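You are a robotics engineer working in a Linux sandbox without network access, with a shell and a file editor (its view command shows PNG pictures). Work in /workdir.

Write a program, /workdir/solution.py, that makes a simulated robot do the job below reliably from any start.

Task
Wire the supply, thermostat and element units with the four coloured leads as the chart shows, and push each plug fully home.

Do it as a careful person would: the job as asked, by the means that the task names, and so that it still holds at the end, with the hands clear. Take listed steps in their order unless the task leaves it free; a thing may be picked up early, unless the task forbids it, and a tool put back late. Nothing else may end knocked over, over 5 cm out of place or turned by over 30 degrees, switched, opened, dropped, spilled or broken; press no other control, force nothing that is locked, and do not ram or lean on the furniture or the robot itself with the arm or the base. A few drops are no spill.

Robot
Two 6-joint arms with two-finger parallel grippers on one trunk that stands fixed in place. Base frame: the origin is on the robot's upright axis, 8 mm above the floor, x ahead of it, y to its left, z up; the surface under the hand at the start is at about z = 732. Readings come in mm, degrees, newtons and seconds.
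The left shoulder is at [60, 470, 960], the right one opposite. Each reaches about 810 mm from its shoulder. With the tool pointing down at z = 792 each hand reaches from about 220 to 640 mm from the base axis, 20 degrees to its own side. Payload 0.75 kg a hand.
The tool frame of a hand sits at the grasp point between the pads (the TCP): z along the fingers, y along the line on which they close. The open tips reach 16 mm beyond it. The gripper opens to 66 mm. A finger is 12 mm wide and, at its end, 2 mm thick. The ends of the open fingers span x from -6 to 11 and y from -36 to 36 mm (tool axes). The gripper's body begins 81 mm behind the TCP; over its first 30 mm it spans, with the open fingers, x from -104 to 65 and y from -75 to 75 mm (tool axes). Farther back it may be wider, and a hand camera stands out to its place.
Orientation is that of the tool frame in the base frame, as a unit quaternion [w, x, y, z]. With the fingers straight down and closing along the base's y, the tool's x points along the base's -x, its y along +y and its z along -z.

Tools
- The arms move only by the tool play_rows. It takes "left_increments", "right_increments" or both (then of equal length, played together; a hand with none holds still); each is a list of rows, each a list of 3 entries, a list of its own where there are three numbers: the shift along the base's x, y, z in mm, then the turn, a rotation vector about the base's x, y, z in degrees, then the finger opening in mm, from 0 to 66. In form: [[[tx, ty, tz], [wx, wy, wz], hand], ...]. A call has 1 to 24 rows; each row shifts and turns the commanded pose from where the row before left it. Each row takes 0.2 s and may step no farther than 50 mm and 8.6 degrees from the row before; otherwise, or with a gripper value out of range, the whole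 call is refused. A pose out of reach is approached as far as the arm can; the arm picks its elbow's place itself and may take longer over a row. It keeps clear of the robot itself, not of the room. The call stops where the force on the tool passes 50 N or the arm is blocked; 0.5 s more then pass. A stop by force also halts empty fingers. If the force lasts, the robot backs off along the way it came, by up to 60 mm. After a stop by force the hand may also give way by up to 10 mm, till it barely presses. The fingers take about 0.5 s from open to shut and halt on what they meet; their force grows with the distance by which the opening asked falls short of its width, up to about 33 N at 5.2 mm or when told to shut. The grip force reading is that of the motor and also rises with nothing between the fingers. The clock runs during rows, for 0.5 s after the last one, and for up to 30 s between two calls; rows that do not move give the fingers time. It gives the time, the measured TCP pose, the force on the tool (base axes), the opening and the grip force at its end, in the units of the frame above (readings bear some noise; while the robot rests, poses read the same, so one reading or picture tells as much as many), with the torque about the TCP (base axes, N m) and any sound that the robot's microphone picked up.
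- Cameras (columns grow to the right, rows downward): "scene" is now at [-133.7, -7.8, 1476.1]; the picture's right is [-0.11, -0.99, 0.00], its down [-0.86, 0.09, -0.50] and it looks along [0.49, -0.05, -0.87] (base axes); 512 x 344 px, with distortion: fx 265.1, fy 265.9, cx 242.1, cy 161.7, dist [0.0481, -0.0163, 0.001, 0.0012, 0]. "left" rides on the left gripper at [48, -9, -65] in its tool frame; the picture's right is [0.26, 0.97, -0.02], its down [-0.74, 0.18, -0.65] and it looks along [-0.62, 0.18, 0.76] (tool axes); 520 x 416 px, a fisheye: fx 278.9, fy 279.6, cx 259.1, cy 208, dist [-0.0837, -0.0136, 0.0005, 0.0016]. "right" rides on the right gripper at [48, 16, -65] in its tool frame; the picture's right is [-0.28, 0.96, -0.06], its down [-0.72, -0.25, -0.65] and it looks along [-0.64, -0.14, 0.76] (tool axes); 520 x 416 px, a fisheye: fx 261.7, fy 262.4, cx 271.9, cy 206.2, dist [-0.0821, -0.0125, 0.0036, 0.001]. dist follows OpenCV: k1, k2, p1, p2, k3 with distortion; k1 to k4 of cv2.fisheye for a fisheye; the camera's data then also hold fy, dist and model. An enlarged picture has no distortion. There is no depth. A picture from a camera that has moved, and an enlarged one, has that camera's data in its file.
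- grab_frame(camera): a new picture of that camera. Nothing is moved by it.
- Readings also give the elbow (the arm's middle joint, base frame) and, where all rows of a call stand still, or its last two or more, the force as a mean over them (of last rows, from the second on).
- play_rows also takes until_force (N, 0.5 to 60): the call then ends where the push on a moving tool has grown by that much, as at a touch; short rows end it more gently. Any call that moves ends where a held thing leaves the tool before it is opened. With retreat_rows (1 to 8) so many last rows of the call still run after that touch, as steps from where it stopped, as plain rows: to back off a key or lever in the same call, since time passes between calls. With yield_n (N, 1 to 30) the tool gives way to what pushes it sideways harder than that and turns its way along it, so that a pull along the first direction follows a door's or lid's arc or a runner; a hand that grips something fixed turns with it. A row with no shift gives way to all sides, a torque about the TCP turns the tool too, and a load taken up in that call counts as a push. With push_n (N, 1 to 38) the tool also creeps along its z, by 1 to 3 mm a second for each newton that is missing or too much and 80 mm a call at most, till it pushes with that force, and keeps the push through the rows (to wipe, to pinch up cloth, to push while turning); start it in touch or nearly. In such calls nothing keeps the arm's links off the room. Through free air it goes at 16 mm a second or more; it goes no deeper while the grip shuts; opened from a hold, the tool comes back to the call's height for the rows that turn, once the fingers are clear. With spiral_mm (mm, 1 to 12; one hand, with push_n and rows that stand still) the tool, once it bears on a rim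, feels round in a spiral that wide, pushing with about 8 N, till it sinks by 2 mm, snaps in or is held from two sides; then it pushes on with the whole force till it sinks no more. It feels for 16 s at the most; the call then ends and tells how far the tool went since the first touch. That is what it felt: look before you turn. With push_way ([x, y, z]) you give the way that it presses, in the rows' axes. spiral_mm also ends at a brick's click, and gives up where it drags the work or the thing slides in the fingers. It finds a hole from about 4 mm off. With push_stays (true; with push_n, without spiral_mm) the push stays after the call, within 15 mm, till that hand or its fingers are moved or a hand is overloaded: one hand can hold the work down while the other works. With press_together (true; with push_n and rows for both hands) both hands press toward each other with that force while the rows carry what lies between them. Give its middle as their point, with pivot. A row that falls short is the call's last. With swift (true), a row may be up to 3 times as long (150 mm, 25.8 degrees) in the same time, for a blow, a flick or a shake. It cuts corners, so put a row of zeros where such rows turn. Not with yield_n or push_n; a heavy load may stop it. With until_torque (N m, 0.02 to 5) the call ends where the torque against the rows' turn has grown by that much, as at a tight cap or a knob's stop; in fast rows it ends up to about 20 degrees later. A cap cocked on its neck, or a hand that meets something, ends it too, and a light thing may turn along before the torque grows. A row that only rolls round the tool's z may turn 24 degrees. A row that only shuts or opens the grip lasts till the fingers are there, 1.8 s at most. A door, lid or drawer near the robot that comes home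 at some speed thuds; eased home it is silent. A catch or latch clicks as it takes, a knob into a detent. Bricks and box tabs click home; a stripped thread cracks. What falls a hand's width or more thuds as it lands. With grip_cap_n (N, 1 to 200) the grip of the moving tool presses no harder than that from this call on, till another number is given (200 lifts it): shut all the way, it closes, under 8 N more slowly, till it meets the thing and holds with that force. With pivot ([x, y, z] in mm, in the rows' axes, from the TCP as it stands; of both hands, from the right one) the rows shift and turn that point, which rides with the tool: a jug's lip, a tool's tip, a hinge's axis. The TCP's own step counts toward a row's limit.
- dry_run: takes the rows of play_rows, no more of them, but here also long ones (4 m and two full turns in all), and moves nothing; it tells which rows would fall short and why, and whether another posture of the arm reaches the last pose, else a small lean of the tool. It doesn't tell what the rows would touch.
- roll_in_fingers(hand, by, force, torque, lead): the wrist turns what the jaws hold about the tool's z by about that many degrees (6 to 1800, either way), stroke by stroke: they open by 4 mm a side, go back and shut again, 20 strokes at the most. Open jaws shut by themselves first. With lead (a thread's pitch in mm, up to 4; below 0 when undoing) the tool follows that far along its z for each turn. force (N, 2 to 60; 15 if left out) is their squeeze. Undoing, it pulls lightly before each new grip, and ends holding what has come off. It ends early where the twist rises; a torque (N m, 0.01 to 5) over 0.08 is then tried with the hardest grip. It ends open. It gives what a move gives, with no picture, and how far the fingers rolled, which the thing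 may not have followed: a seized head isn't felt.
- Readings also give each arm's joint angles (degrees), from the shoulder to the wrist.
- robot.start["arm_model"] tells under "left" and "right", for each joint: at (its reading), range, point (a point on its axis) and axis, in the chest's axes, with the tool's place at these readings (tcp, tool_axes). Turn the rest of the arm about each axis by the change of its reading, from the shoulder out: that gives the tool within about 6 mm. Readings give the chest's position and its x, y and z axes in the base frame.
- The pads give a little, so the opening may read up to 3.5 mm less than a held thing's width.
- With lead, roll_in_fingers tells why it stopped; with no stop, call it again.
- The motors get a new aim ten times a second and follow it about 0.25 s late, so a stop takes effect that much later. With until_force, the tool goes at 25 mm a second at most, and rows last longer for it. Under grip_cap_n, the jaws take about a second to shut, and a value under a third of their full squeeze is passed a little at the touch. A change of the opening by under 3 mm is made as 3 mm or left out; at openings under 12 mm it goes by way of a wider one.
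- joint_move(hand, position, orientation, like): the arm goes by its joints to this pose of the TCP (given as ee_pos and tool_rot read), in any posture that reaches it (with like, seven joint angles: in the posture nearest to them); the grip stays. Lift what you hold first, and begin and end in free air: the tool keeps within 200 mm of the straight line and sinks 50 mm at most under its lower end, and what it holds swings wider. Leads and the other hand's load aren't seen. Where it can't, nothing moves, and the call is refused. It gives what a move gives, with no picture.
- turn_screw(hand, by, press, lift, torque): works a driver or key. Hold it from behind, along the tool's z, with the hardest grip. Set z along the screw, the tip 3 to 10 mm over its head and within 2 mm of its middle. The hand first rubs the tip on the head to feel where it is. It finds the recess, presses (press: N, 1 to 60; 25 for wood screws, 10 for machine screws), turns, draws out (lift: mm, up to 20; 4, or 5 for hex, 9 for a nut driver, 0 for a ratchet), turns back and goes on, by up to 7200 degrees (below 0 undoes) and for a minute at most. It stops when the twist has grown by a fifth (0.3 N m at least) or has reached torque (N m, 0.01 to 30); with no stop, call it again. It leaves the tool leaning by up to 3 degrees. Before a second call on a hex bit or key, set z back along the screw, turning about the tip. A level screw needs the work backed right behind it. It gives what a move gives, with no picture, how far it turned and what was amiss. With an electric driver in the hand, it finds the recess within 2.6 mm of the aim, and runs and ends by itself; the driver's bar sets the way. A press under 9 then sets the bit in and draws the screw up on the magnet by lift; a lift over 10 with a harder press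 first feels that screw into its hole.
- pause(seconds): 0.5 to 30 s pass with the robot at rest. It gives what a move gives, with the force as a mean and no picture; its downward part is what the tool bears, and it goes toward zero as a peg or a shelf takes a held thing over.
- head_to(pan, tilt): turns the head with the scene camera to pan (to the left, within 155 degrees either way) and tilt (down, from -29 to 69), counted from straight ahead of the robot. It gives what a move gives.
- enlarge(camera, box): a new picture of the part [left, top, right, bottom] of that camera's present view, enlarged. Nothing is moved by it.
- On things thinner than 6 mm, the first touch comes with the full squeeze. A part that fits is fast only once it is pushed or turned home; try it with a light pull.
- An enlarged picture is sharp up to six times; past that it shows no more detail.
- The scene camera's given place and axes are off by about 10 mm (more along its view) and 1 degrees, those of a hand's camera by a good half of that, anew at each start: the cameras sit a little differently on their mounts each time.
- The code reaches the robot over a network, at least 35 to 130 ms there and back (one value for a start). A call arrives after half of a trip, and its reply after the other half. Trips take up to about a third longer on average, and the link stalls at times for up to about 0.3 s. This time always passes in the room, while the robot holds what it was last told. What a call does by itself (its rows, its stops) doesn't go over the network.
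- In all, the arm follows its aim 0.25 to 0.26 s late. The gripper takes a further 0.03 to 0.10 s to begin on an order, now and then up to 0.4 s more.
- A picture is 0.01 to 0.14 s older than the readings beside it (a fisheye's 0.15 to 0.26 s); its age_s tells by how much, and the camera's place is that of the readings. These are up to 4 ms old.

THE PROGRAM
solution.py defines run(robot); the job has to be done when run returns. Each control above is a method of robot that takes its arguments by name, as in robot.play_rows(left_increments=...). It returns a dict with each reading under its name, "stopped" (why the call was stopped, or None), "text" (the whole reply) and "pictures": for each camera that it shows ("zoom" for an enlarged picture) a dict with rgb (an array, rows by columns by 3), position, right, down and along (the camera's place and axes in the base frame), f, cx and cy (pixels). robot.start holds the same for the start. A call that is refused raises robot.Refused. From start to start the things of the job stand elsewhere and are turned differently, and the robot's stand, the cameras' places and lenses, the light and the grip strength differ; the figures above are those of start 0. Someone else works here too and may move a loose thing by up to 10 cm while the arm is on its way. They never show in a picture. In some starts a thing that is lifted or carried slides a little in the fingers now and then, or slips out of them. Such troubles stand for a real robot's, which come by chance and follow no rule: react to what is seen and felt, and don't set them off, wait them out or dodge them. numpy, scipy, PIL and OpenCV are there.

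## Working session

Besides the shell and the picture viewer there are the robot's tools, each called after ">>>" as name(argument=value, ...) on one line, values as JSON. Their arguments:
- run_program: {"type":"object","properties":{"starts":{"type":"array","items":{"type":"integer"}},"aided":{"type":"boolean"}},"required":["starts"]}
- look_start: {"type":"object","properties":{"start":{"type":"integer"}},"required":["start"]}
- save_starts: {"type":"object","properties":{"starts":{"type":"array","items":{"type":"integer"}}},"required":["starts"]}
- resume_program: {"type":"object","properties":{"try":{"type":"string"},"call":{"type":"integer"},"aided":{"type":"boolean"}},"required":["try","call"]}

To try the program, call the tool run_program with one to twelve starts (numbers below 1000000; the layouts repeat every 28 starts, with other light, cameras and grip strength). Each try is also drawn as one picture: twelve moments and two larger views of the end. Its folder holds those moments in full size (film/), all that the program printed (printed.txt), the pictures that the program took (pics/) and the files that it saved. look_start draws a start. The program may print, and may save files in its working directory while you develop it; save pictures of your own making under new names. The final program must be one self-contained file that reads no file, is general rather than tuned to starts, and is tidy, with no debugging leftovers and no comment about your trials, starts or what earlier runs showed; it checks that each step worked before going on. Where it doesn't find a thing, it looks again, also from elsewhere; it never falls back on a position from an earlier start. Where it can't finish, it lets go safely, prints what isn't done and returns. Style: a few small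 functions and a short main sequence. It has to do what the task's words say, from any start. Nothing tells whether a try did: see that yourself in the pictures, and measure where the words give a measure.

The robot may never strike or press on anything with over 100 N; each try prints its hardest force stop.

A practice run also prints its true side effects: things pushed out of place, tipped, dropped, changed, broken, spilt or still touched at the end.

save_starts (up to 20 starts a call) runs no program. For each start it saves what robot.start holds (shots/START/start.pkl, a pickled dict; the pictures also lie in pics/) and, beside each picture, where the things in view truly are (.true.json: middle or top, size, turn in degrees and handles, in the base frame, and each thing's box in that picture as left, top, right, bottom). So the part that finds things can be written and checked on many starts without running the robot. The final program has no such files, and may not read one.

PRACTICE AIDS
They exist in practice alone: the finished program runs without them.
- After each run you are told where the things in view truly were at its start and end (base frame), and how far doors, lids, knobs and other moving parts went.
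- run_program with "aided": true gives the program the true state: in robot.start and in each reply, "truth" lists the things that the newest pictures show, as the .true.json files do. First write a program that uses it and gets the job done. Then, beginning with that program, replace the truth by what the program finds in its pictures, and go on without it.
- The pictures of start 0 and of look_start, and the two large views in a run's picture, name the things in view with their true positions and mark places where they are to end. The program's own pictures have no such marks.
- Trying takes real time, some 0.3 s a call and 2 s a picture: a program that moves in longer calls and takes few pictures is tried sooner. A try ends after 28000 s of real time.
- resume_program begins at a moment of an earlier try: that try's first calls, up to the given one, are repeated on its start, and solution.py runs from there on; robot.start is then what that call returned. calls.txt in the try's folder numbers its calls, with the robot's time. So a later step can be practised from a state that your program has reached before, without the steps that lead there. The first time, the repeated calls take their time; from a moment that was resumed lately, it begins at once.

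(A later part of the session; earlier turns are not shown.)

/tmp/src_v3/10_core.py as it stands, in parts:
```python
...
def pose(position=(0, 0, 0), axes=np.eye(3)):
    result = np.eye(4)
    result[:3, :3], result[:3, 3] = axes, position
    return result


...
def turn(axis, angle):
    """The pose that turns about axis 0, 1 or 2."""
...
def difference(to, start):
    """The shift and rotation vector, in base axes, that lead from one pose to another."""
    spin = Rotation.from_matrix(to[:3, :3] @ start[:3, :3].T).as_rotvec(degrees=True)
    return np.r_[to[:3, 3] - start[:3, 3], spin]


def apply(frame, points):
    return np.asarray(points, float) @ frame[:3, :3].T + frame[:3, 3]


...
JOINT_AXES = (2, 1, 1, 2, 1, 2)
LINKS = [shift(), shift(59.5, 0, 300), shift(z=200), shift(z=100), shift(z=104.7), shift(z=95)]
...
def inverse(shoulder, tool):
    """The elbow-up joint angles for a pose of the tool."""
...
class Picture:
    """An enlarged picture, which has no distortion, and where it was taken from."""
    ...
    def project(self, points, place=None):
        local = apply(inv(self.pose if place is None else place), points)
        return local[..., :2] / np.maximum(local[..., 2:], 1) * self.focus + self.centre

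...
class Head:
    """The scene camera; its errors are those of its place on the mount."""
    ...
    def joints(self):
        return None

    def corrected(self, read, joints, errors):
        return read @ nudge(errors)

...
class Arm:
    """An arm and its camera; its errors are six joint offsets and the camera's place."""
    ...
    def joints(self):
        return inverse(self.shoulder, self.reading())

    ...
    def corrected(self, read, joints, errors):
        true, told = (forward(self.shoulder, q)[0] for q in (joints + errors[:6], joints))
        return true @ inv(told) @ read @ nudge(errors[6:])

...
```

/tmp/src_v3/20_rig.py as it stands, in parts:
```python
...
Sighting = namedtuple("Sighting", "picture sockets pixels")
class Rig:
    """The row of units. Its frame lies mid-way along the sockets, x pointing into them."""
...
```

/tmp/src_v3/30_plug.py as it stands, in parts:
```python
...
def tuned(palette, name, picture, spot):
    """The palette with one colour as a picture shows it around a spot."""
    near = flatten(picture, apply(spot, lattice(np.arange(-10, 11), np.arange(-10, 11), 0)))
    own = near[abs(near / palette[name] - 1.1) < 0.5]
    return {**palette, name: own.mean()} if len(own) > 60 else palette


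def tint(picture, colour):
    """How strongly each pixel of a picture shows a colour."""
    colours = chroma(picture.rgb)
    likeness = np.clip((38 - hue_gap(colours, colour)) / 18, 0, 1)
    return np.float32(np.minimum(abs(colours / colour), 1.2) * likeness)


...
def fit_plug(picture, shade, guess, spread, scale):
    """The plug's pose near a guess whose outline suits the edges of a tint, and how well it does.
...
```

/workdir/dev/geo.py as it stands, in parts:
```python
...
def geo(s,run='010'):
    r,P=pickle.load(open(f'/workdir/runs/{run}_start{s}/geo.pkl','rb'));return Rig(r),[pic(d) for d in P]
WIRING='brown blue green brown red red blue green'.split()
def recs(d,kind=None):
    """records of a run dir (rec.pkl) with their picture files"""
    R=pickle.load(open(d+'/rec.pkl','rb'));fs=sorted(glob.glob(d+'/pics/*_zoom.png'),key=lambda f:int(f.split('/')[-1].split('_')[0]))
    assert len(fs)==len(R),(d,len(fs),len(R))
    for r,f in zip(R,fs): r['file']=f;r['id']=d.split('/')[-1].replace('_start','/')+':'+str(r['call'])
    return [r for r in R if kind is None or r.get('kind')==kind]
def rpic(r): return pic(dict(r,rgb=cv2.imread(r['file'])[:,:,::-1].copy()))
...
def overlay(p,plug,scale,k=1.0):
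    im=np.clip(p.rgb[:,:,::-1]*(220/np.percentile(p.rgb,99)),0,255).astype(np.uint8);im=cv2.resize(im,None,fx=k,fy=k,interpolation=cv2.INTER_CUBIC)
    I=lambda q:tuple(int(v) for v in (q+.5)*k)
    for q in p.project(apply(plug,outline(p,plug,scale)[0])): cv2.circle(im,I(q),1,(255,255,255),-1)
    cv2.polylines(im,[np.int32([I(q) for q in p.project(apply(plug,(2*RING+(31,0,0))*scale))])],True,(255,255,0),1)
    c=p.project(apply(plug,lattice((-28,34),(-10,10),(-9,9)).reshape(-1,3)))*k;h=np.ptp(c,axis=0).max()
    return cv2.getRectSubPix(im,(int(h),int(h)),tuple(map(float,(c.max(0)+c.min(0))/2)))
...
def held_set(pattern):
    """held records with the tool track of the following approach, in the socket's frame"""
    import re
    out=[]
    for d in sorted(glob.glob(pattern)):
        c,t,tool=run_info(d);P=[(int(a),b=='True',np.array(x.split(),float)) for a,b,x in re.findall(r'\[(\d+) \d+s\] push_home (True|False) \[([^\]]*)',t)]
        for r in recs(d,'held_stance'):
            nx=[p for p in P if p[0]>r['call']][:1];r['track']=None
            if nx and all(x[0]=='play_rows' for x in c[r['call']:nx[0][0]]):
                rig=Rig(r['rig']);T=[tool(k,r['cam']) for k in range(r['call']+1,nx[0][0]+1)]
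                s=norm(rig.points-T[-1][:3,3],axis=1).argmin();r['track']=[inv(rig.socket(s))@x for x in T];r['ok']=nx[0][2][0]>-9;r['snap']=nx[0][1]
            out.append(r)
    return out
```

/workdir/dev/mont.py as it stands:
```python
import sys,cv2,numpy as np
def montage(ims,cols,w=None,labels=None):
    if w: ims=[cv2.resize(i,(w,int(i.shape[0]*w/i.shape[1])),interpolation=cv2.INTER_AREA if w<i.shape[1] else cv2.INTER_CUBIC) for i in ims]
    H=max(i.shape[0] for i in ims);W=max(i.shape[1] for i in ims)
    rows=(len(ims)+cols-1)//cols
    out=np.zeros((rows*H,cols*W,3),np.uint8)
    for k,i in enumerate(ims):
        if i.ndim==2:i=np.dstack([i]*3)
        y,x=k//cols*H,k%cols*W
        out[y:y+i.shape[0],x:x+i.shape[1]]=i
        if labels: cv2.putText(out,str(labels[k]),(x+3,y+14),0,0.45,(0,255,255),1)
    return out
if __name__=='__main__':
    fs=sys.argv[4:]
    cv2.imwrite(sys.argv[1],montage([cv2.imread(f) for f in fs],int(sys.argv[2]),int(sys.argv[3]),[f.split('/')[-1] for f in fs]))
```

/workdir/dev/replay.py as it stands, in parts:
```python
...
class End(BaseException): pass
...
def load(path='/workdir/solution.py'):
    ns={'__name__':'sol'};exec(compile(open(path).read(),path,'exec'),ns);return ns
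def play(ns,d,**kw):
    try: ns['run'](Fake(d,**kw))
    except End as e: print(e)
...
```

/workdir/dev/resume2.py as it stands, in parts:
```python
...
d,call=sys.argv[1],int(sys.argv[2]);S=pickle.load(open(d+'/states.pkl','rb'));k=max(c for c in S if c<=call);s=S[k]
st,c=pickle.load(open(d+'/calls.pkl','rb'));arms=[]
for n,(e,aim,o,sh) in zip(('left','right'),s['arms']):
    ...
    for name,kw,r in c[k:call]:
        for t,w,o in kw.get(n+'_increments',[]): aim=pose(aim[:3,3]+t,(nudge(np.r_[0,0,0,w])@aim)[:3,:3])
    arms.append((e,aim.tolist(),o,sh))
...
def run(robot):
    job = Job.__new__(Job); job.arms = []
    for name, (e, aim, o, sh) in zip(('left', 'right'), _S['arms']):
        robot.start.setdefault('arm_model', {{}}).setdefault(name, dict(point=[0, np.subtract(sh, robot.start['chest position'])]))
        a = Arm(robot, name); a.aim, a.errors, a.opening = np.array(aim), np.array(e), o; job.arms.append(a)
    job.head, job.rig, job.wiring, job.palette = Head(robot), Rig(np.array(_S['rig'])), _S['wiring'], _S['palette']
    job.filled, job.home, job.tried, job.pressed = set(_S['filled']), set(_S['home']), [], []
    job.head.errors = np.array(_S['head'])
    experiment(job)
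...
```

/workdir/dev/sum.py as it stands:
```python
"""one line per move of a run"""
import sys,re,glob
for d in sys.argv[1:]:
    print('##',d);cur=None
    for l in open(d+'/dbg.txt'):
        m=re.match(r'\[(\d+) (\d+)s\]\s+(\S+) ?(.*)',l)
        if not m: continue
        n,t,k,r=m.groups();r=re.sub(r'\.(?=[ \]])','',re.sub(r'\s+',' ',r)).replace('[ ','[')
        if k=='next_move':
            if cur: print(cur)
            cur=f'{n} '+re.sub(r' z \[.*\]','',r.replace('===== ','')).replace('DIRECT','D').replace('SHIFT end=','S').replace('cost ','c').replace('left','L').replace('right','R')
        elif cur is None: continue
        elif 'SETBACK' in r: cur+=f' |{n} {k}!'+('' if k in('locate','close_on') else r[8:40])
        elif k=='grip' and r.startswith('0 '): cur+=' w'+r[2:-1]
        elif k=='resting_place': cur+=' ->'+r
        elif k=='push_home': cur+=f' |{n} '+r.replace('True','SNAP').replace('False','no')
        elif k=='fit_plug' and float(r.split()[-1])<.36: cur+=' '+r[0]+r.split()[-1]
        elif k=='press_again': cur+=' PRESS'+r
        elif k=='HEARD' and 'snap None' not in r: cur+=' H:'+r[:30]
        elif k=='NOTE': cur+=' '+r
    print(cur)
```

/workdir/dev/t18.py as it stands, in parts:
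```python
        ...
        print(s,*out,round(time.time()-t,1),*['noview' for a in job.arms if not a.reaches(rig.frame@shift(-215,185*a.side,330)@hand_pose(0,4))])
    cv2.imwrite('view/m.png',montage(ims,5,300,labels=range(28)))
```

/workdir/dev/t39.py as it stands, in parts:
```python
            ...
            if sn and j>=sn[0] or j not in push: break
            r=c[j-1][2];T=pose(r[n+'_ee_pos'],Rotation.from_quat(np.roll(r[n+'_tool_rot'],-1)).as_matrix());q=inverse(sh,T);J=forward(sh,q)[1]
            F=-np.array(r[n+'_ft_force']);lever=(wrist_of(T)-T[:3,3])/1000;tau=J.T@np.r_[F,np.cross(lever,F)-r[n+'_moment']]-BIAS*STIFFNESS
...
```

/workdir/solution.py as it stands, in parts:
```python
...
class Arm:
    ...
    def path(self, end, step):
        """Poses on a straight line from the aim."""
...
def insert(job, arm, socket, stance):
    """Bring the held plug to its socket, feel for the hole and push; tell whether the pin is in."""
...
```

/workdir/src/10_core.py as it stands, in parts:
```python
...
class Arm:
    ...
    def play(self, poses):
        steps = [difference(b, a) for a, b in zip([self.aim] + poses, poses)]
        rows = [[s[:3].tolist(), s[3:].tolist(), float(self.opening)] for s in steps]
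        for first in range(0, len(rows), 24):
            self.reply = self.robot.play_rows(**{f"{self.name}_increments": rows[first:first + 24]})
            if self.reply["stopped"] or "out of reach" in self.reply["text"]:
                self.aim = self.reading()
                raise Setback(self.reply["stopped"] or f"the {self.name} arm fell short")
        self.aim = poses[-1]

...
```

```bash
cd /workdir && cat > dev/t40.py <<'E'
from geo import *
import types
ims=[];labs=[]
for i in sys.argv[1:]:
    a,b=i.split(':');r=[r for r in recs('/workdir/runs/'+a.replace('/','_start'),'held_stance') if r['call']>=int(b)][0]
    p=rpic(r);rig=Rig(r['rig']);c=r['colour'];guess=r['tool']@inv(r['stance'])
    shade=tint(p,tuned(r['palette'],c,p,guess)[c])
    for sp in ((2.5,0.6,1.8,1.5,8,0.8),(3,3,3,3,8,3)):
        plug,m=fit_plug(p,shade,guess,np.array(sp),rig.scale)
        ims.append(overlay(p,plug,rig.scale));labs.append(f"{r['id']} {m:.2f} w{r['width']}");print(r['id'],difference(inv(guess)@plug,pose()),m,(inv(r['tool'])@plug)[:3,3])
    ims.append(p.rgb[:,:,::-1].copy());labs.append('')
cv2.imwrite('view/m.png',montage(ims,3,480,labels=labs))
E
python3 dev/t40.py 037/35:95 037/35:139 037/35:180; python3 dev/sum.py runs/037_start35 runs/037_start30
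```

```text
037/35:95 [-2.24  2.23  6.08  0.05  1.79 -0.02] 0.39339858 [3.95 2.23 8.73]
037/35:95 [-0.29  3.36  3.81  0.03 -1.28  0.13] 0.36165008 [ 2.94  3.36 11.54]
037/35:139 [-6.4   2.01  1.61  0.78  2.54 -0.32] 0.45431775 [7.68 2.01 8.  ]
037/35:139 [-0.86  4.94 -2.56  1.62 -2.45  1.13] 0.33614764 [ 5.42  4.94 14.56]
037/35:180 [-4.33  2.01  2.78  0.5   3.15 -0.14] 0.42215338 [5.83 2.01 8.5 ]
037/35:180 [-3.19  2.6   1.69  0.75  1.43 -0.2 ] 0.42387646 [5.31 2.6  9.99]
## runs/037_start35
79 brown 0 L D [455 165 751 100] c400 w12.3 |115 SNAP [0.95 -3.42 0.22]
123 brown 3 L D [439 -70 751 -55] c7 w12.0 |150 no [-17.43 -3.64 -1.89] ->[374 -39 751 -61]
164 brown 3 L D [372 -29 751 -55] c8 w12.0 |191 no [-16.58 -2.97 -1.66] |205 no [-17.95 -4.27 -2.69] |219 no [-18.09 -3.71 -1.72] |233 no [-18.13 -2.65 -3.56] |247 no [-17.99 -1.62 -2.23] |261 no [-17.72 -1.3 -0.62] |275 no [-18 -3.55 -1.01] |290 no [-12.55 -3.39 1.49] |304 no [-18.34 -5.25 -2.11] |318 no [-18.25 -2.14 -5.2 ] |332 no [-18.18 -0.45 -4.81] |346 no [-18.14 0.41 -2.45] |360 no [-17.9 -1.08 -0.32] |376 no [-12.49 -3.21 1.89] |390 no [-13.57 -3.05 1.34] |405 no [-13.04 -3.37 1.3 ] |419 no [-18.25 -5.61 -4.96] ->[355 41 751 -61]
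432 brown 3 L D [348 46 751 -35] c8 w12.0 |459 no [-17.07 -2.67 -1.79] |473 no [-17.67 -4.44 -1.35] |487 no [-18.18 -3.45 -1.94] |501 no [-18.08 -3.73 -3.39] |515 no [-18.03 -1.92 -2.66] |529 no [-17.85 -3.01 -1.03] |543 no [-12.94 -3.15 1.61] |558 no [-13.27 -3.42 1.46] |572 no [-18.39 -4.66 -1.69] |586 no [-17.91 -3.11 -5.75] |600 no [-18.36 -0.81 -4.82] |614 no [-17.93 0.17 -3.29] |628 no [-18.45 -1.69 -0.01] |643 no [-13.85 -3.06 1.57] |658 no [-13.38 -3.27 1.66] |672 no [-18.09 -6.25 -3.08] |686 no [-18.15 -5.62 -4.76] ->[416 140 751 -31]
699 brown 3 L D [409 146 751 0] c8 w12.0 |734 SNAP [-0.51 -3.56 1.98]
743 green 7 R D [401 -264 751 -95] c478 w12.0 |778 SNAP [0.01 0.73 -0.42]
788 green 2 L D [305 171 751 115] c16 w12.0 |815 no [-16.09 -1.49 -0.94] |829 no [-17.54 -2.93 -1.15] |843 no [-18.13 -2.28 -3.53] |857 no [-18.12 -2.22 -3.85] |871 no [-17.96 -0.18 -2.38] |885 no [-17.97 -0.91 -1.26] |899 no [-18.05 -0.56 0.96] |914 no [-11.56 -3.25 1.51] |928 no [-17.77 -2.76 -2.53] |942 no [-17.94 -1.82 -5.18] |956 no [-18.25 1.11 -5.71] |970 no [-17.73 1.6 -3.49] |984 no [-17.9 -0.11 0.16] |999 no [-13.14 -3.17 1.71] |1014 no [-11.7 -3.13 1.67] |1028 no [-18.57 -4.97 -2.24] |1042 no [-17.93 -4.3 -4.64] ->[416 140 751 59]
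1057 green 2 L D [419 145 751 60] c0 w12.0 |1083 no [-16.24 -1.39 -1.06] |1097 no [-17.64 -2.28 -1.77] ->[416 140 751 59]
1113 green 2 L D [415 140 751 60] c110 w12.0 |1139 no [-16.36 -2.33 -1.68] |1153 no [-17.83 -2.77 -2.39] |1167 no [-18.19 -3.46 -1.69] |1181 no [-18.32 -2.57 -2 ] |1195 no [-18.67 -2.3 -4.78] |1209 no [-18.13 -1.54 -1.09] |1231 SNAP [-1.98 -3.17 1.87]
1241 red 5 R D [296 -99 751 -90] c602 w12.0 |1276 SNAP [-0.24 0.93 -1.07]
1286 red 4 R D [288 94 751 110] c8 w12.0 |1322 SNAP [-0.11 1.5 0.24]
1332 blue 6 R D [243 -213 751 -100] c651 w12.0 |1367 SNAP [0.27 1.04 -0.69]
1377 blue 1 L D [241 204 751 95] c36 w12.3 |1404 no [-15.2 -0.88 -0.47] |1418 no [-16.57 -1.29 -1.65] |1432 no [-16.76 -1.83 -0.87] |1446 no [-17.03 -2.29 -4.9 ] |1460 no [-16.63 -1.32 -1.97] |1474 no [-17.27 0.65 -0.84] |1489 no [-11.82 -3.28 0.93] |1504 no [-11.48 -3.52 0.98] |1518 no [-17.22 -2.91 -4.46] |1532 no [-16.45 -0.99 -5.48] |1546 no [-16.96 1.04 -5.09] |1560 no [-16.57 2.15 -2.56] |1574 no [-16.39 1.08 -0.15] |1589 no [-11.66 -3.43 1.21] |1604 no [-11.71 -3.33 1.05] |1618 no [-16.35 -3.9 -0.35] |1632 no [-16.2 -3.55 -5.13] ->[296 161 751 89]
1647 blue 1 L D [293 167 751 75] c0 w12.0 |1674 no [-16.45 -2.02 -1.31] |1688 no [-17.39 -1.36 -1.6 ] |1702 no [-17.73 -2.53 -2.45] |1716 no [-17.83 -2.26 -4.84] |1730 no [-17.9 -0.58 -2.65] |1744 no [-17.61 -0.67 -1.61] |1758 no [-17.93 -2.56 -0.03] |1773 no [-12.46 -3.51 1.13] |1787 no [-17.69 -3.68 -4.13] |1801 no [-17.94 -2.08 -5.62] |1815 no [-17.73 0.19 -3.97] |1829 no [-17.81 1.04 -2.72] |1843 no [-17.82 0.29 -0.13] |1867 SNAP [-1.68 -3.71 1.72]
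## runs/037_start30
79 green 7 R D [300 -168 743 -110] c449 w12.8 |114 SNAP [-0.87 0.4 0.35]
122 green 2 L D [397 156 743 75] c0 w12.5 |155 SNAP [0.67 -0.38 -0.43]
164 brown 0 L S50 [460 26 743 50] c533 w2.9 ->[373 96 743 28]
187 brown 0 L D [418 124 743 35] c425 w13.0 ->[379 181 743 28]
214 brown 0 L D [374 186 743 25] c471 w12.8 ->[397 120 743 28]
242 brown 0 L D [392 127 743 5] c460 w12.5 ->[336 82 743 -2]
269 brown 0 L D [328 88 743 -20] c454 w16.5 w16.3
298 brown 3 R D [393 -123 743 -20] c505 w15.6 w12.8 |342 SNAP [-0.87 -0.33 -0.65]
352 brown 0 L D [316 126 743 0] c0 w13.0 |389 SNAP [1.07 0 -0.45]
399 red 5 R D [282 -130 743 -65] c617 w13.2 |437 SNAP [-0.79 -0.22 0.71]
447 red 4 R D [311 93 743 100] c0 w12.5 |484 SNAP [-0.04 0.01 -0.04]
494 blue 1 L D [284 222 743 30] c666 w14.3 w13.9 |538 SNAP [-0.5 0.6 1.82]
548 blue 6 R S98 [245 -127 743 -103] c231 w0.0 ->[272 -56 743 -101]
572 blue 6 R S38 [240 -187 743 -89] c256 w2.6 ->[308 -199 743 -92]
596 blue 6 R D [293 -238 743 -110] c16 w13.2 |635 SNAP [0.65 0.06 0.2 ]
```

View /workdir/view/m.png

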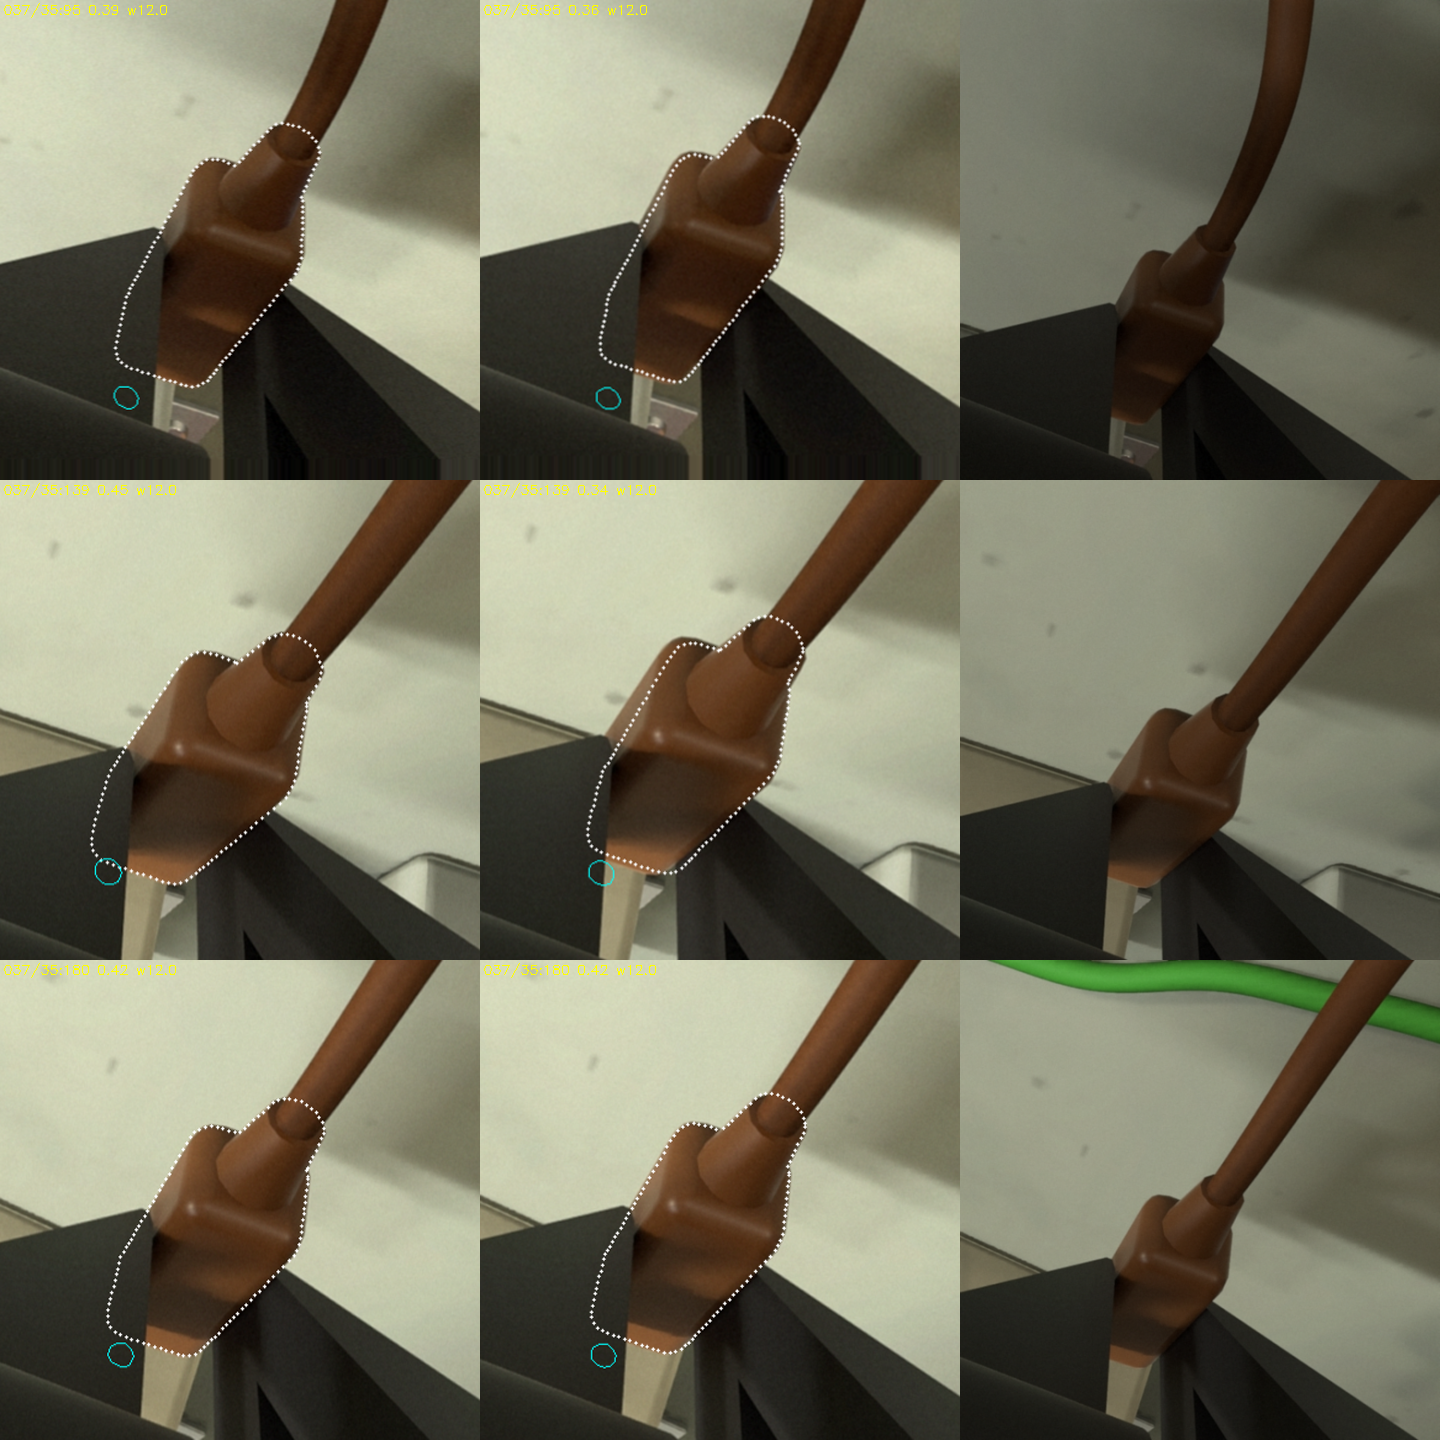

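```bash
cd /workdir && cat > dev/t41.py <<'E'
import sys,io,pickle,numpy as np
sys.path.insert(0,'dev')
from replay import *
np.set_printoptions(precision=2,suppress=True,linewidth=200)
out={}
for d in sys.argv[1:]:
    ns=load(d+'/solution.py');A=ns['adjust'];last={}
    def adj(rig,cams,S):
        r=A(rig,cams,S);last.update(rig=r[0],cams=cams,S=S,sc=r[1]);return r
    ns['adjust']=adj
    def stop(*a): raise End('ok')
    ns['read_chart']=stop
    play(ns,d,out=io.StringIO())
    rig=last['rig']
    out[d]=dict(rig=rig.values,cams=[dict(name=c.name,errors=c.errors,shoulder=getattr(c,'shoulder',None),mount=getattr(c,'mount',None)) for c in last['cams']],
       S=[dict(cam=p.camera.name,read=p.read,joints=p.joints,focus=p.focus,centre=p.centre,sockets=s,pixels=px) for p,s,px in last['S']])
    print(d,last['sc'],[sum(s['cam']==n for s in out[d]['S']) for n in ('scene','left','right')],flush=True)
    pickle.dump(out[d],open(d+'/cal.pkl','wb'))
E
time python3 dev/t41.py runs/037_start35 runs/037_start29
```

```text
ok
runs/037_start35 1.7032159805421936 [3, 14, 15]
ok
runs/037_start29 0.6868280736508843 [3, 16, 15]
real	0m20.681s
user	0m20.516s
sys	0m0.226s
```

```bash
cd /workdir && (python3 dev/t41.py $(ls -d runs/037_start* runs/023_start* runs/022_start* | grep -v "037_start35\|037_start29") > /tmp/t41.log 2>&1 &) ; cat > dev/cal.py <<'E'
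from geo import *
def load_cal(d):
    D=pickle.load(open(d+'/cal.pkl','rb'));cams={}
    for c in D['cams']:
        o=Head.__new__(Head) if c['name']=='scene' else Arm.__new__(Arm);o.__dict__.update(c);cams[c['name']]=o
    S=[]
    for s in D['S']:
        p=Picture.__new__(Picture);p.camera=cams[s['cam']];p.read,p.joints,p.focus,p.centre=s['read'],s['joints'],s['focus'],s['centre']
        S.append(Sighting(p,s['sockets'],s['pixels']))
    return Rig(D['rig']),list(cams.values()),S
def resid(rig,S):
    for p,s,px in S:
        eye=p.camera.corrected(p.read,p.joints,p.camera.errors);d=norm(rig.points[s[0]]-eye[:3,3])
        print(p.camera.name,s,'d%.0f'%d,'' if p.joints is None else p.joints.round(),((p.project(rig.points[s],eye)-px)/p.focus*d).ravel())
if __name__=='__main__':
    rig,cams,S=load_cal(sys.argv[1]);resid(rig,S)
E
python3 dev/cal.py runs/037_start35; python3 dev/cal.py runs/037_start29
```

```text
scene [0 1 2] d931  [-0.01 -0.02  0.03 -0.01  0.08 -0.01]
scene [3 4] d907  [ 0.08 -0.   -0.02  0.01]
scene [5 6 7] d915  [-0.13 -0.   -0.05  0.01  0.01  0.03]
left [0 1 2] d323 [-60.   2. 110.  37.  55. -79.] [ 0.22  0.13  0.32 -0.01  0.45 -0.17]
left [3 4] d341 [-60.   2. 110.  37.  55. -79.] [ 0.78 -0.42  1.11 -0.55]
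left [0 1 2] d265 [-25.  -0. 115. -17.  39.  32.] [ 0.82 -0.61  0.62 -0.36  0.46 -0.17]
left [0 1 2] d320 [-40.  -7. 115. -11.  40.  19.] [-0.67  0.25 -0.71  0.4  -0.72  0.51]
left [3 4] d379 [-40.  -7. 115. -11.  40.  19.] [-0.85  0.7  -0.73  0.72]
left [0 1 2] d290 [-61.  21.  97.  43.  40. -68.] [ 0.87 -0.03  0.86 -0.25  0.91 -0.42]
left [3 4] d252 [-61.  21.  97.  43.  40. -68.] [ 0.77 -0.67  0.93 -0.79]
left [0 1 2] d398 [-71.  30.  82.  16.  60. -89.] [-0.39 -0.47 -0.44 -0.63 -0.46 -0.77]
left [3 4] d325 [-71.  30.  82.  16.  60. -89.] [-0.44 -0.94 -0.21 -0.94]
left [0 1 2] d292 [ -58.   32.   70.   31.   84. -100.] [ 0.09 -0.19  0.34 -0.09  0.72  0.1 ]
left [0 1 2] d341 [-74.  33.  77.  47.  90. -81.] [-1.19  0.37 -1.1   0.5  -0.98  0.67]
left [3 4] d295 [-74.  33.  77.  47.  90. -81.] [-0.57  1.16 -0.04  1.46]
left [0 1 2] d274 [-50.  -0. 127.  33.  28. -95.] [-0.84  0.49 -0.94  0.44 -1.02  0.42]
left [3 4] d174 [-51.  36.  86.  -1.  35. -51.] [-0.27 -0.03 -0.15  0.13]
right [5 6 7] d310 [ 58.   2. 111. -37.  53.  77.] [-0.08  0.14 -0.11  0.21 -0.15  0.25]
right [3 4] d358 [ 58.   2. 111. -37.  53.  77.] [-0.05  0.16  0.02  0.14]
right [5 6 7] d309 [ 27.  -1. 113.  12.  42. -29.] [ 0.01  0.   -0.08 -0.03 -0.18 -0.06]
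right [3 4] d410 [ 27.  -1. 113.  12.  42. -29.] [0.24 0.06 0.19 0.05]
right [5 6 7] d344 [ 43.  -9. 115.   4.  42. -14.] [ 0.12  0.1   0.01  0.11 -0.11  0.11]
right [3 4] d417 [ 43.  -9. 115.   4.  42. -14.] [ 0.07 -0.14  0.12 -0.09]
right [5 6 7] d254 [ 61.  21.  96. -45.  42.  65.] [ 0.09 -0.02 -0.01 -0.02 -0.12 -0.02]
right [3 4] d267 [ 61.  21.  96. -45.  42.  65.] [ 0.02 -0.06  0.07 -0.05]
right [3 4] d330 [ 72.  31.  80. -20.  62.  88.] [-0.03 -0.05  0.11 -0.08]
right [5 6 7] d258 [ 58.  31.  70. -33.  86.  98.] [ 0.07 -0.14  0.   -0.09 -0.03 -0.08]
right [5 6 7] d311 [ 74.  35.  74. -50.  93.  78.] [0.19 0.03 0.1  0.03 0.02 0.  ]
right [3 4] d308 [ 74.  35.  74. -50.  93.  78.] [-0.18  0.03  0.08 -0.  ]
right [5 6 7] d247 [ 44.  20.  94. -14.  67.  27.] [-0.02 -0.08 -0.   -0.06  0.03 -0.05]
right [5 6 7] d279 [ 51.   0. 126. -35.  31.  94.] [-0.06 -0.2  -0.04 -0.17 -0.03 -0.16]
right [3 4] d188 [51. 36. 85. -3. 37. 52.] [-0.1   0.15  0.09  0.07]
scene [0 1 2] d948  [-0.07 -0.03  0.01 -0.01  0.11 -0.  ]
scene [3 4] d931  [0.05 0.03 0.02 0.03]
scene [5 6 7] d942  [-0.17 -0.   -0.04  0.    0.11 -0.01]
left [0 1 2] d301 [-60.   5. 109.  38.  52. -79.] [-0.03  0.05 -0.11  0.04 -0.15  0.05]
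left [3 4] d344 [-60.   5. 109.  38.  52. -79.] [0.07 0.21 0.32 0.25]
left [0 1 2] d270 [-32.   4. 108. -14.  36.  21.] [ 0.56 -0.06  0.39 -0.08  0.28 -0.12]
left [0 1 2] d326 [-47.  -4. 111.  -5.  36.   5.] [-0.31 -0.09 -0.39 -0.03 -0.45  0.03]
left [3 4] d387 [-47.  -4. 111.  -5.  36.   5.] [-0.62 -0.07 -0.52 -0.11]
left [3 4] d254 [-64.  25.  89.  40.  39. -70.] [-0.22 -0.26 -0.09 -0.26]
left [0 1 2] d400 [-74.  35.  72.  15.  60. -93.] [-0.01  0.19 -0.1   0.13 -0.17  0.08]
left [3 4] d334 [-74.  35.  72.  15.  60. -93.] [-0.02  0.06  0.06  0.06]
left [0 1 2] d289 [ -61.   38.   58.   30.   86. -102.] [0.17 0.12 0.13 0.17 0.08 0.23]
left [0 1 2] d341 [-76.  40.  64.  46.  91. -80.] [ 0.03 -0.42 -0.07 -0.35 -0.16 -0.27]
left [3 4] d300 [-76.  40.  64.  46.  91. -80.] [-0.11 -0.05  0.11  0.01]
left [0 1 2] d228 [-48.  26.  87.  10.  66. -33.] [0.27 0.37 0.24 0.31 0.26 0.23]
left [0 1 2] d273 [ -56.    6.  120.   33.   27. -103.] [ 0.05 -0.04  0.04 -0.11  0.03 -0.18]
left [3 4] d312 [ -56.    6.  120.   33.   27. -103.] [ 0.18 -0.22  0.35 -0.18]
left [3 4] d248 [-50.  20. 106.   7.  30. -84.] [-0.19 -0.09  0.03 -0.02]
left [3 4] d171 [-55.  42.  75.  -0.  35. -58.] [-0.31  0.1  -0.12  0.09]
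right [3 4] d362 [ 53.  -6. 121. -37.  50.  76.] [-0.02  0.1   0.08  0.08]
right [5 6 7] d303 [ 20.  -3. 118.  17.  39. -37.] [ 0.02 -0.08 -0.02 -0.04 -0.04  0.  ]
right [3 4] d407 [ 20.  -3. 118.  17.  39. -37.] [ 0.14 -0.24  0.08 -0.23]
right [5 6 7] d347 [ 36. -15. 120.   8.  40. -20.] [ 0.15  0.22  0.05  0.25 -0.02  0.27]
right [3 4] d420 [ 36. -15. 120.   8.  40. -20.] [-0.02 -0.02 -0.02  0.02]
right [5 6 7] d259 [ 59.  12. 108. -48.  35.  70.] [-0.   -0.03 -0.07  0.01 -0.13  0.05]
right [3 4] d274 [ 59.  12. 108. -48.  35.  70.] [-0.01 -0.19 -0.08 -0.15]
right [5 6 7] d366 [ 71.  21.  96. -21.  53.  92.] [-0.03  0.04  0.    0.04  0.06  0.03]
right [3 4] d338 [ 71.  21.  96. -21.  53.  92.] [-0.53  0.17 -0.4   0.12]
right [5 6 7] d267 [ 56.  20.  86. -35.  77. 103.] [-0.02  0.04  0.02  0.03  0.07 -0.02]
right [5 6 7] d314 [ 74.  26.  89. -51.  86.  86.] [ 0.15 -0.09  0.13 -0.11  0.13 -0.13]
right [3 4] d312 [ 74.  26.  89. -51.  86.  86.] [-0.23  0.06 -0.08  0.03]
right [5 6 7] d283 [ 46.  -7. 136. -36.  23.  93.] [ 0.23 -0.06  0.2  -0.05  0.21 -0.06]
right [3 4] d343 [ 46.  -7. 136. -36.  23.  93.] [ 0.05 -0.03  0.03 -0.04]
right [3 4] d280 [ 41.   9. 124.  -8.  25.  73.] [-0.02 -0.    0.02 -0.01]
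```

```bash
cd /workdir && sleep 240; cat /tmp/t41.log | grep -v '^ok'
```

```text
runs/022_start10 0.47713670415390935 [3, 15, 14]
runs/022_start11 0.7850016470997431 [3, 15, 18]
runs/022_start13 0.5365360679475398 [3, 16, 11]
runs/022_start14 0.5748210202948428 [3, 8, 15]
runs/022_start15 0.6703740376807348 [3, 13, 16]
runs/022_start16 0.6448713849782401 [3, 11, 16]
runs/022_start8 1.3556888676986472 [3, 14, 16]
runs/022_start9 1.295689030579531 [3, 13, 13]
runs/023_start17 0.9145003306315531 [3, 15, 15]
runs/023_start18 0.8154566924523362 [3, 18, 11]
runs/023_start19 1.4955064005425234 [3, 18, 17]
runs/023_start20 0.6524569763404986 [3, 18, 15]
runs/023_start21 1.4101573440368778 [3, 15, 11]
runs/023_start22 0.5888623421131097 [3, 9, 18]
runs/023_start23 1.051002013028667 [3, 13, 17]
runs/023_start24 0.6876424822896667 [3, 15, 14]
runs/023_start25 1.1115693604859054 [3, 15, 17]
runs/023_start26 0.9808154173126358 [3, 14, 17]
runs/023_start27 0.44864111801662254 [3, 13, 12]
runs/037_start28 0.9905631395370595 [3, 15, 13]
runs/037_start30 0.7135692902975367 [3, 13, 15]
runs/037_start31 1.61422794567744 [3, 16, 12]
runs/037_start32 0.7760122670739642 [3, 14, 13]
runs/037_start33 0.859747958295801 [3, 14, 14]
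```

```bash
cd /workdir && cat > dev/t42.py <<'E'
from cal import *
import os
def travel_dirs(d):
    """for every enlarge call of an arm: joints before and after the last move"""
    st,c=pickle.load(open(d+'/calls.pkl','rb'));out={}
    for n in ('left','right'):
        sh=np.add(st['arm_model'][n]['point'][1],st['chest position']);Q=[]
        for name,k,r in c[:80]:
            if name=='play_rows' and n+'_increments' in k:
                T=pose(r[n+'_ee_pos'],Rotation.from_quat(np.roll(r[n+'_tool_rot'],-1)).as_matrix());Q.append(inverse(sh,T))
        out[n]=np.array(Q)
    return out
def grav(sh,q):
    frame,O,A,P=pose(sh),[],[],[]
    for axis,angle,link in zip(JOINT_AXES,q,LINKS):
        O.append(frame[:3,3]);A.append(frame[:3,axis]);f=frame@turn(axis,angle);P.append(apply(f,link[:3,3]*.5));frame=f@link
    m=[.5,.8,.4,.4,.15,.7];P[-1]=apply(frame,(5,0,-90))
    return np.array([sum(mm*np.cross(p-O[i],(0,0,-9.8e-3))@A[i] for mm,p in zip(m[i:],P[i:])) for i in range(6)])
def fit(d,model,n,sp):
    rig,cams,S=load_cal(d);Q=travel_dirs(d);X=[]
    for p,s,px in S:
        if p.joints is None: X.append(None);continue
        q=Q[p.camera.name];i=norm(q-p.joints,axis=1).argmin();X.append(dict(q=p.joints,dir=np.sign(q[i]-q[i-1]),g=grav(p.camera.shoulder,p.joints)))
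    spread=np.r_[Rig.spread,Head.spread,Arm.spread,sp*np.ones(n),Arm.spread,sp*np.ones(n)];parts=np.cumsum([6,6,12+n]);prior=np.r_[rig.values,np.zeros(len(spread)-6)]
    def mis(v):
        place,*E=np.split(v,parts);pts=Rig(place).points;R=[(v-prior)/spread]
        for (p,s,px),x in zip(S,X):
            e=E[cams.index(p.camera)];f=1
            if x is not None and n:
                dq=model(e[12:],x)
                if np.ndim(dq)==0: f=1+dq;dq=0
                e=np.r_[e[:6]+dq,e[6:12]]
            eye=p.camera.corrected(p.read,p.joints,e);noise=p.focus*(.0005+.1/norm(pts[s[0]]-eye[:3,3]))
            R.append(((p.project(pts[s],eye)-p.centre)*f+p.centre-px).ravel()/noise)
        return np.concatenate(R)
    st=np.r_[rig.values,cams[0].errors,cams[1].errors,np.zeros(n),cams[2].errors,np.zeros(n)]
    F=least_squares(mis,st,x_scale=spread,max_nfev=4)
    return np.sqrt(np.mean(F.fun[len(spread):]**2)),np.split(F.x,parts)
M=dict(none=(None,0,1),back=(lambda e,x:e*x['dir'],6,.5),gsign=(lambda e,x:e*np.tanh(x['g']/.05),6,.5),flex=(lambda e,x:e*x['g'],6,1),gain=(lambda e,x:e*(x['q']-(0,20,90,0,50,0))/100,6,2),focal=(lambda e,x:e[0]/100,1,2))
if __name__=='__main__':
  for d in sys.argv[1:]:
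    for k,m in M.items():
        s,P=fit(d,*m);print(d,k.ljust(6),'%.2f'%s,P[0][:3],P[2][12:],P[3][12:],P[2][6:9],P[3][6:9],flush=True)
E
python3 dev/t42.py runs/037_start35 runs/037_start31 runs/023_start19 runs/023_start21 runs/022_start8
```

```text
runs/037_start35 none   1.70 [494.55  -0.37 788.43] [] [] [-4.99  5.78  0.89] [-2.75 -2.19 -2.37]
runs/037_start35 back   0.99 [495.31  -1.58 787.26] [ 0.01 -0.01 -0.05 -0.02 -0.08 -0.08] [-0.   -0.01 -0.   -0.01 -0.    0.02] [-5.26  4.31  2.2 ] [-2.86 -2.1  -2.23]
runs/037_start35 gsign  1.20 [496.18  -2.03 785.62] [ 0.   -0.02  0.19  0.02  0.13  2.02] [-0.   -0.12 -0.    0.04  0.04  0.03] [-4.91  4.4   2.71] [-2.98 -2.7  -1.59]
runs/037_start35 flex   1.09 [495.29  -1.2  792.49] [-0.    0.04  0.31 -0.79 -0.2   1.96] [ 0.    0.01 -0.02 -0.26 -0.26 -0.22] [-5.45  5.6   0.05] [-2.54 -0.8  -3.51]
runs/037_start35 gain   1.24 [494.83   0.12 789.4 ] [ 1.1   0.32 -0.23  1.07 -0.08  0.76] [0.44 0.56 0.46 0.24 0.32 0.16] [-6.32  3.09  0.68] [-2.58 -2.08 -3.18]
runs/037_start35 focal  1.52 [494.43  -0.26 788.62] [1.41] [0.07] [-4.39  5.65 -2.48] [-2.81 -2.17 -2.58]
runs/037_start31 none   1.61 [489.82   9.46 787.08] [] [] [ 1.09  4.14 13.  ] [-1.06  5.67  5.44]
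runs/037_start31 back   1.35 [489.81   8.48 786.75] [-0.03 -0.01 -0.01 -0.06 -0.   -0.05] [ 0.01  0.03  0.01 -0.1  -0.    0.05] [ 0.52  4.2  13.87] [-0.57  6.24  6.37]
runs/037_start31 gsign  1.24 [486.74   9.86 789.75] [-0.   -0.09  0.33  0.19 -0.15  1.06] [-0.    0.08  0.12  0.03 -0.1   0.32] [ 1.85  4.1  10.96] [-1.38  6.09  3.98]
runs/037_start31 flex   1.21 [487.59   8.46 793.87] [ 0.   -0.    0.05 -0.12 -0.85  1.39] [ 0.    0.03  0.06  0.46 -0.7  -0.14] [ 1.45  6.11 10.12] [-1.49  7.61  4.48]
runs/037_start31 gain   1.28 [487.48   9.17 789.75] [ 0.56  0.68  0.57 -0.02  0.76  0.35] [ 0.44  0.75  0.3  -0.68  0.31  0.15] [ 1.73  4.2  11.31] [-1.57  5.81  5.83]
runs/037_start31 focal  1.60 [489.76   9.45 787.07] [0.08] [-0.58] [ 1.07  4.17 12.82] [-1.06  5.61  6.9 ]
runs/023_start19 none   1.50 [531.35 -40.46 778.46] [] [] [ 3.15 -2.81  2.93] [ 2.87  5.09 -5.73]
runs/023_start19 back   1.25 [531.95 -40.32 778.12] [-0.   -0.01 -0.   -0.02 -0.01 -0.  ] [ 0.01  0.07  0.02  0.06 -0.09  0.05] [ 3.04 -2.59  2.99] [ 2.52  5.13 -4.37]
runs/023_start19 gsign  1.35 [531.64 -39.1  777.82] [ 0.    0.03  0.08  0.02 -0.02 -0.12] [-0.   -0.01 -0.01 -0.06  0.08 -0.15] [ 3.51 -2.7   2.66] [ 3.31  4.62 -4.63]
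runs/023_start19 flex   1.36 [531.51 -40.49 779.93] [-0.   -0.02  0.03 -0.18 -0.27 -0.39] [ 0.    0.03  0.11 -0.24  0.07 -0.02] [ 3.5  -2.02  1.8 ] [ 3.    5.14 -5.22]
runs/023_start19 gain   1.35 [531.06 -40.78 780.66] [0.39 0.27 0.26 0.22 0.35 0.1 ] [0.48 0.82 0.64 0.49 0.68 0.12] [ 3.46 -2.52  1.85] [ 3.1   6.34 -7.75]
runs/023_start19 focal  1.49 [531.34 -40.46 778.4 ] [0.08] [-0.25] [ 3.15 -2.79  2.74] [ 2.89  4.92 -5.26]
runs/023_start21 none   1.41 [488.42 -34.98 776.79] [] [] [ 0.66  1.13 -2.18] [  1.14  -0.3  -14.34]
runs/023_start21 back   1.01 [489.16 -34.58 776.29] [ 0.05 -0.03 -0.03  0.02 -0.06  0.09] [-0.   -0.02 -0.02  0.06 -0.02  0.  ] [ 0.94  1.01 -1.51] [  1.35  -0.58 -14.31]
runs/023_start21 gsign  1.24 [488.72 -35.52 776.28] [-0.   -0.02  0.05 -0.01  0.05  0.98] [ 0.    0.15 -0.01 -0.05 -0.03 -0.12] [ 0.43  0.91 -1.79] [  0.78   0.27 -14.75]
runs/023_start21 flex   1.16 [488.04 -36.98 782.8 ] [ 0.   -0.01 -0.06 -0.81 -0.39  0.83] [ 0.    0.05  0.08 -0.13 -0.32 -0.29] [ 0.25  3.61 -4.4 ] [  2.39   1.45 -15.38]
runs/023_start21 gain   1.14 [489.88 -38.15 775.4 ] [-1.17 -1.66 -0.84  0.31 -0.73  0.2 ] [-0.79 -0.75 -0.57  0.02 -0.21 -0.08] [ 0.38  0.25 -1.34] [  0.66   0.51 -14.04]
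runs/023_start21 focal  1.35 [488.38 -34.99 776.89] [1.24] [-0.28] [ 1.07  1.42 -4.94] [  1.31  -0.43 -13.75]
runs/022_start8 none   1.36 [555.76  -9.49 777.11] [] [] [ 4.46 -1.46  0.29] [2.77 0.27 4.92]
runs/022_start8 back   1.11 [555.38  -9.32 777.75] [ 0.02 -0.02  0.   -0.01 -0.01  0.07] [-0.01  0.01  0.01  0.04  0.04 -0.12] [ 4.86 -1.12  0.1 ] [3.02 0.06 3.86]
runs/022_start8 gsign  1.16 [556.21 -11.22 777.32] [-0.   -0.04 -0.11  0.05  0.09  0.64] [ 0.    0.1  -0.16 -0.04 -0.07 -0.08] [ 4.52 -2.38  1.5 ] [2.76 1.08 3.91]
runs/022_start8 flex   0.72 [555.54 -12.51 778.2 ] [ 0.   -0.03  0.01  0.25  0.34  0.3 ] [-0.    0.04 -0.08 -0.37 -0.36 -0.11] [ 4.44 -3.19  0.98] [3.23 2.74 2.8 ]
runs/022_start8 gain   0.72 [555.52 -12.34 777.58] [ 0.49  0.09  0.27 -0.37 -0.15  0.  ] [ 0.38  0.94  0.44  0.35  0.52 -0.01] [ 4.68 -2.8   0.95] [3.25 1.89 3.23]
runs/022_start8 focal  1.36 [555.76  -9.49 777.1 ] [-0.07] [0.02] [ 4.44 -1.49  0.43] [2.77 0.28 4.88]
```

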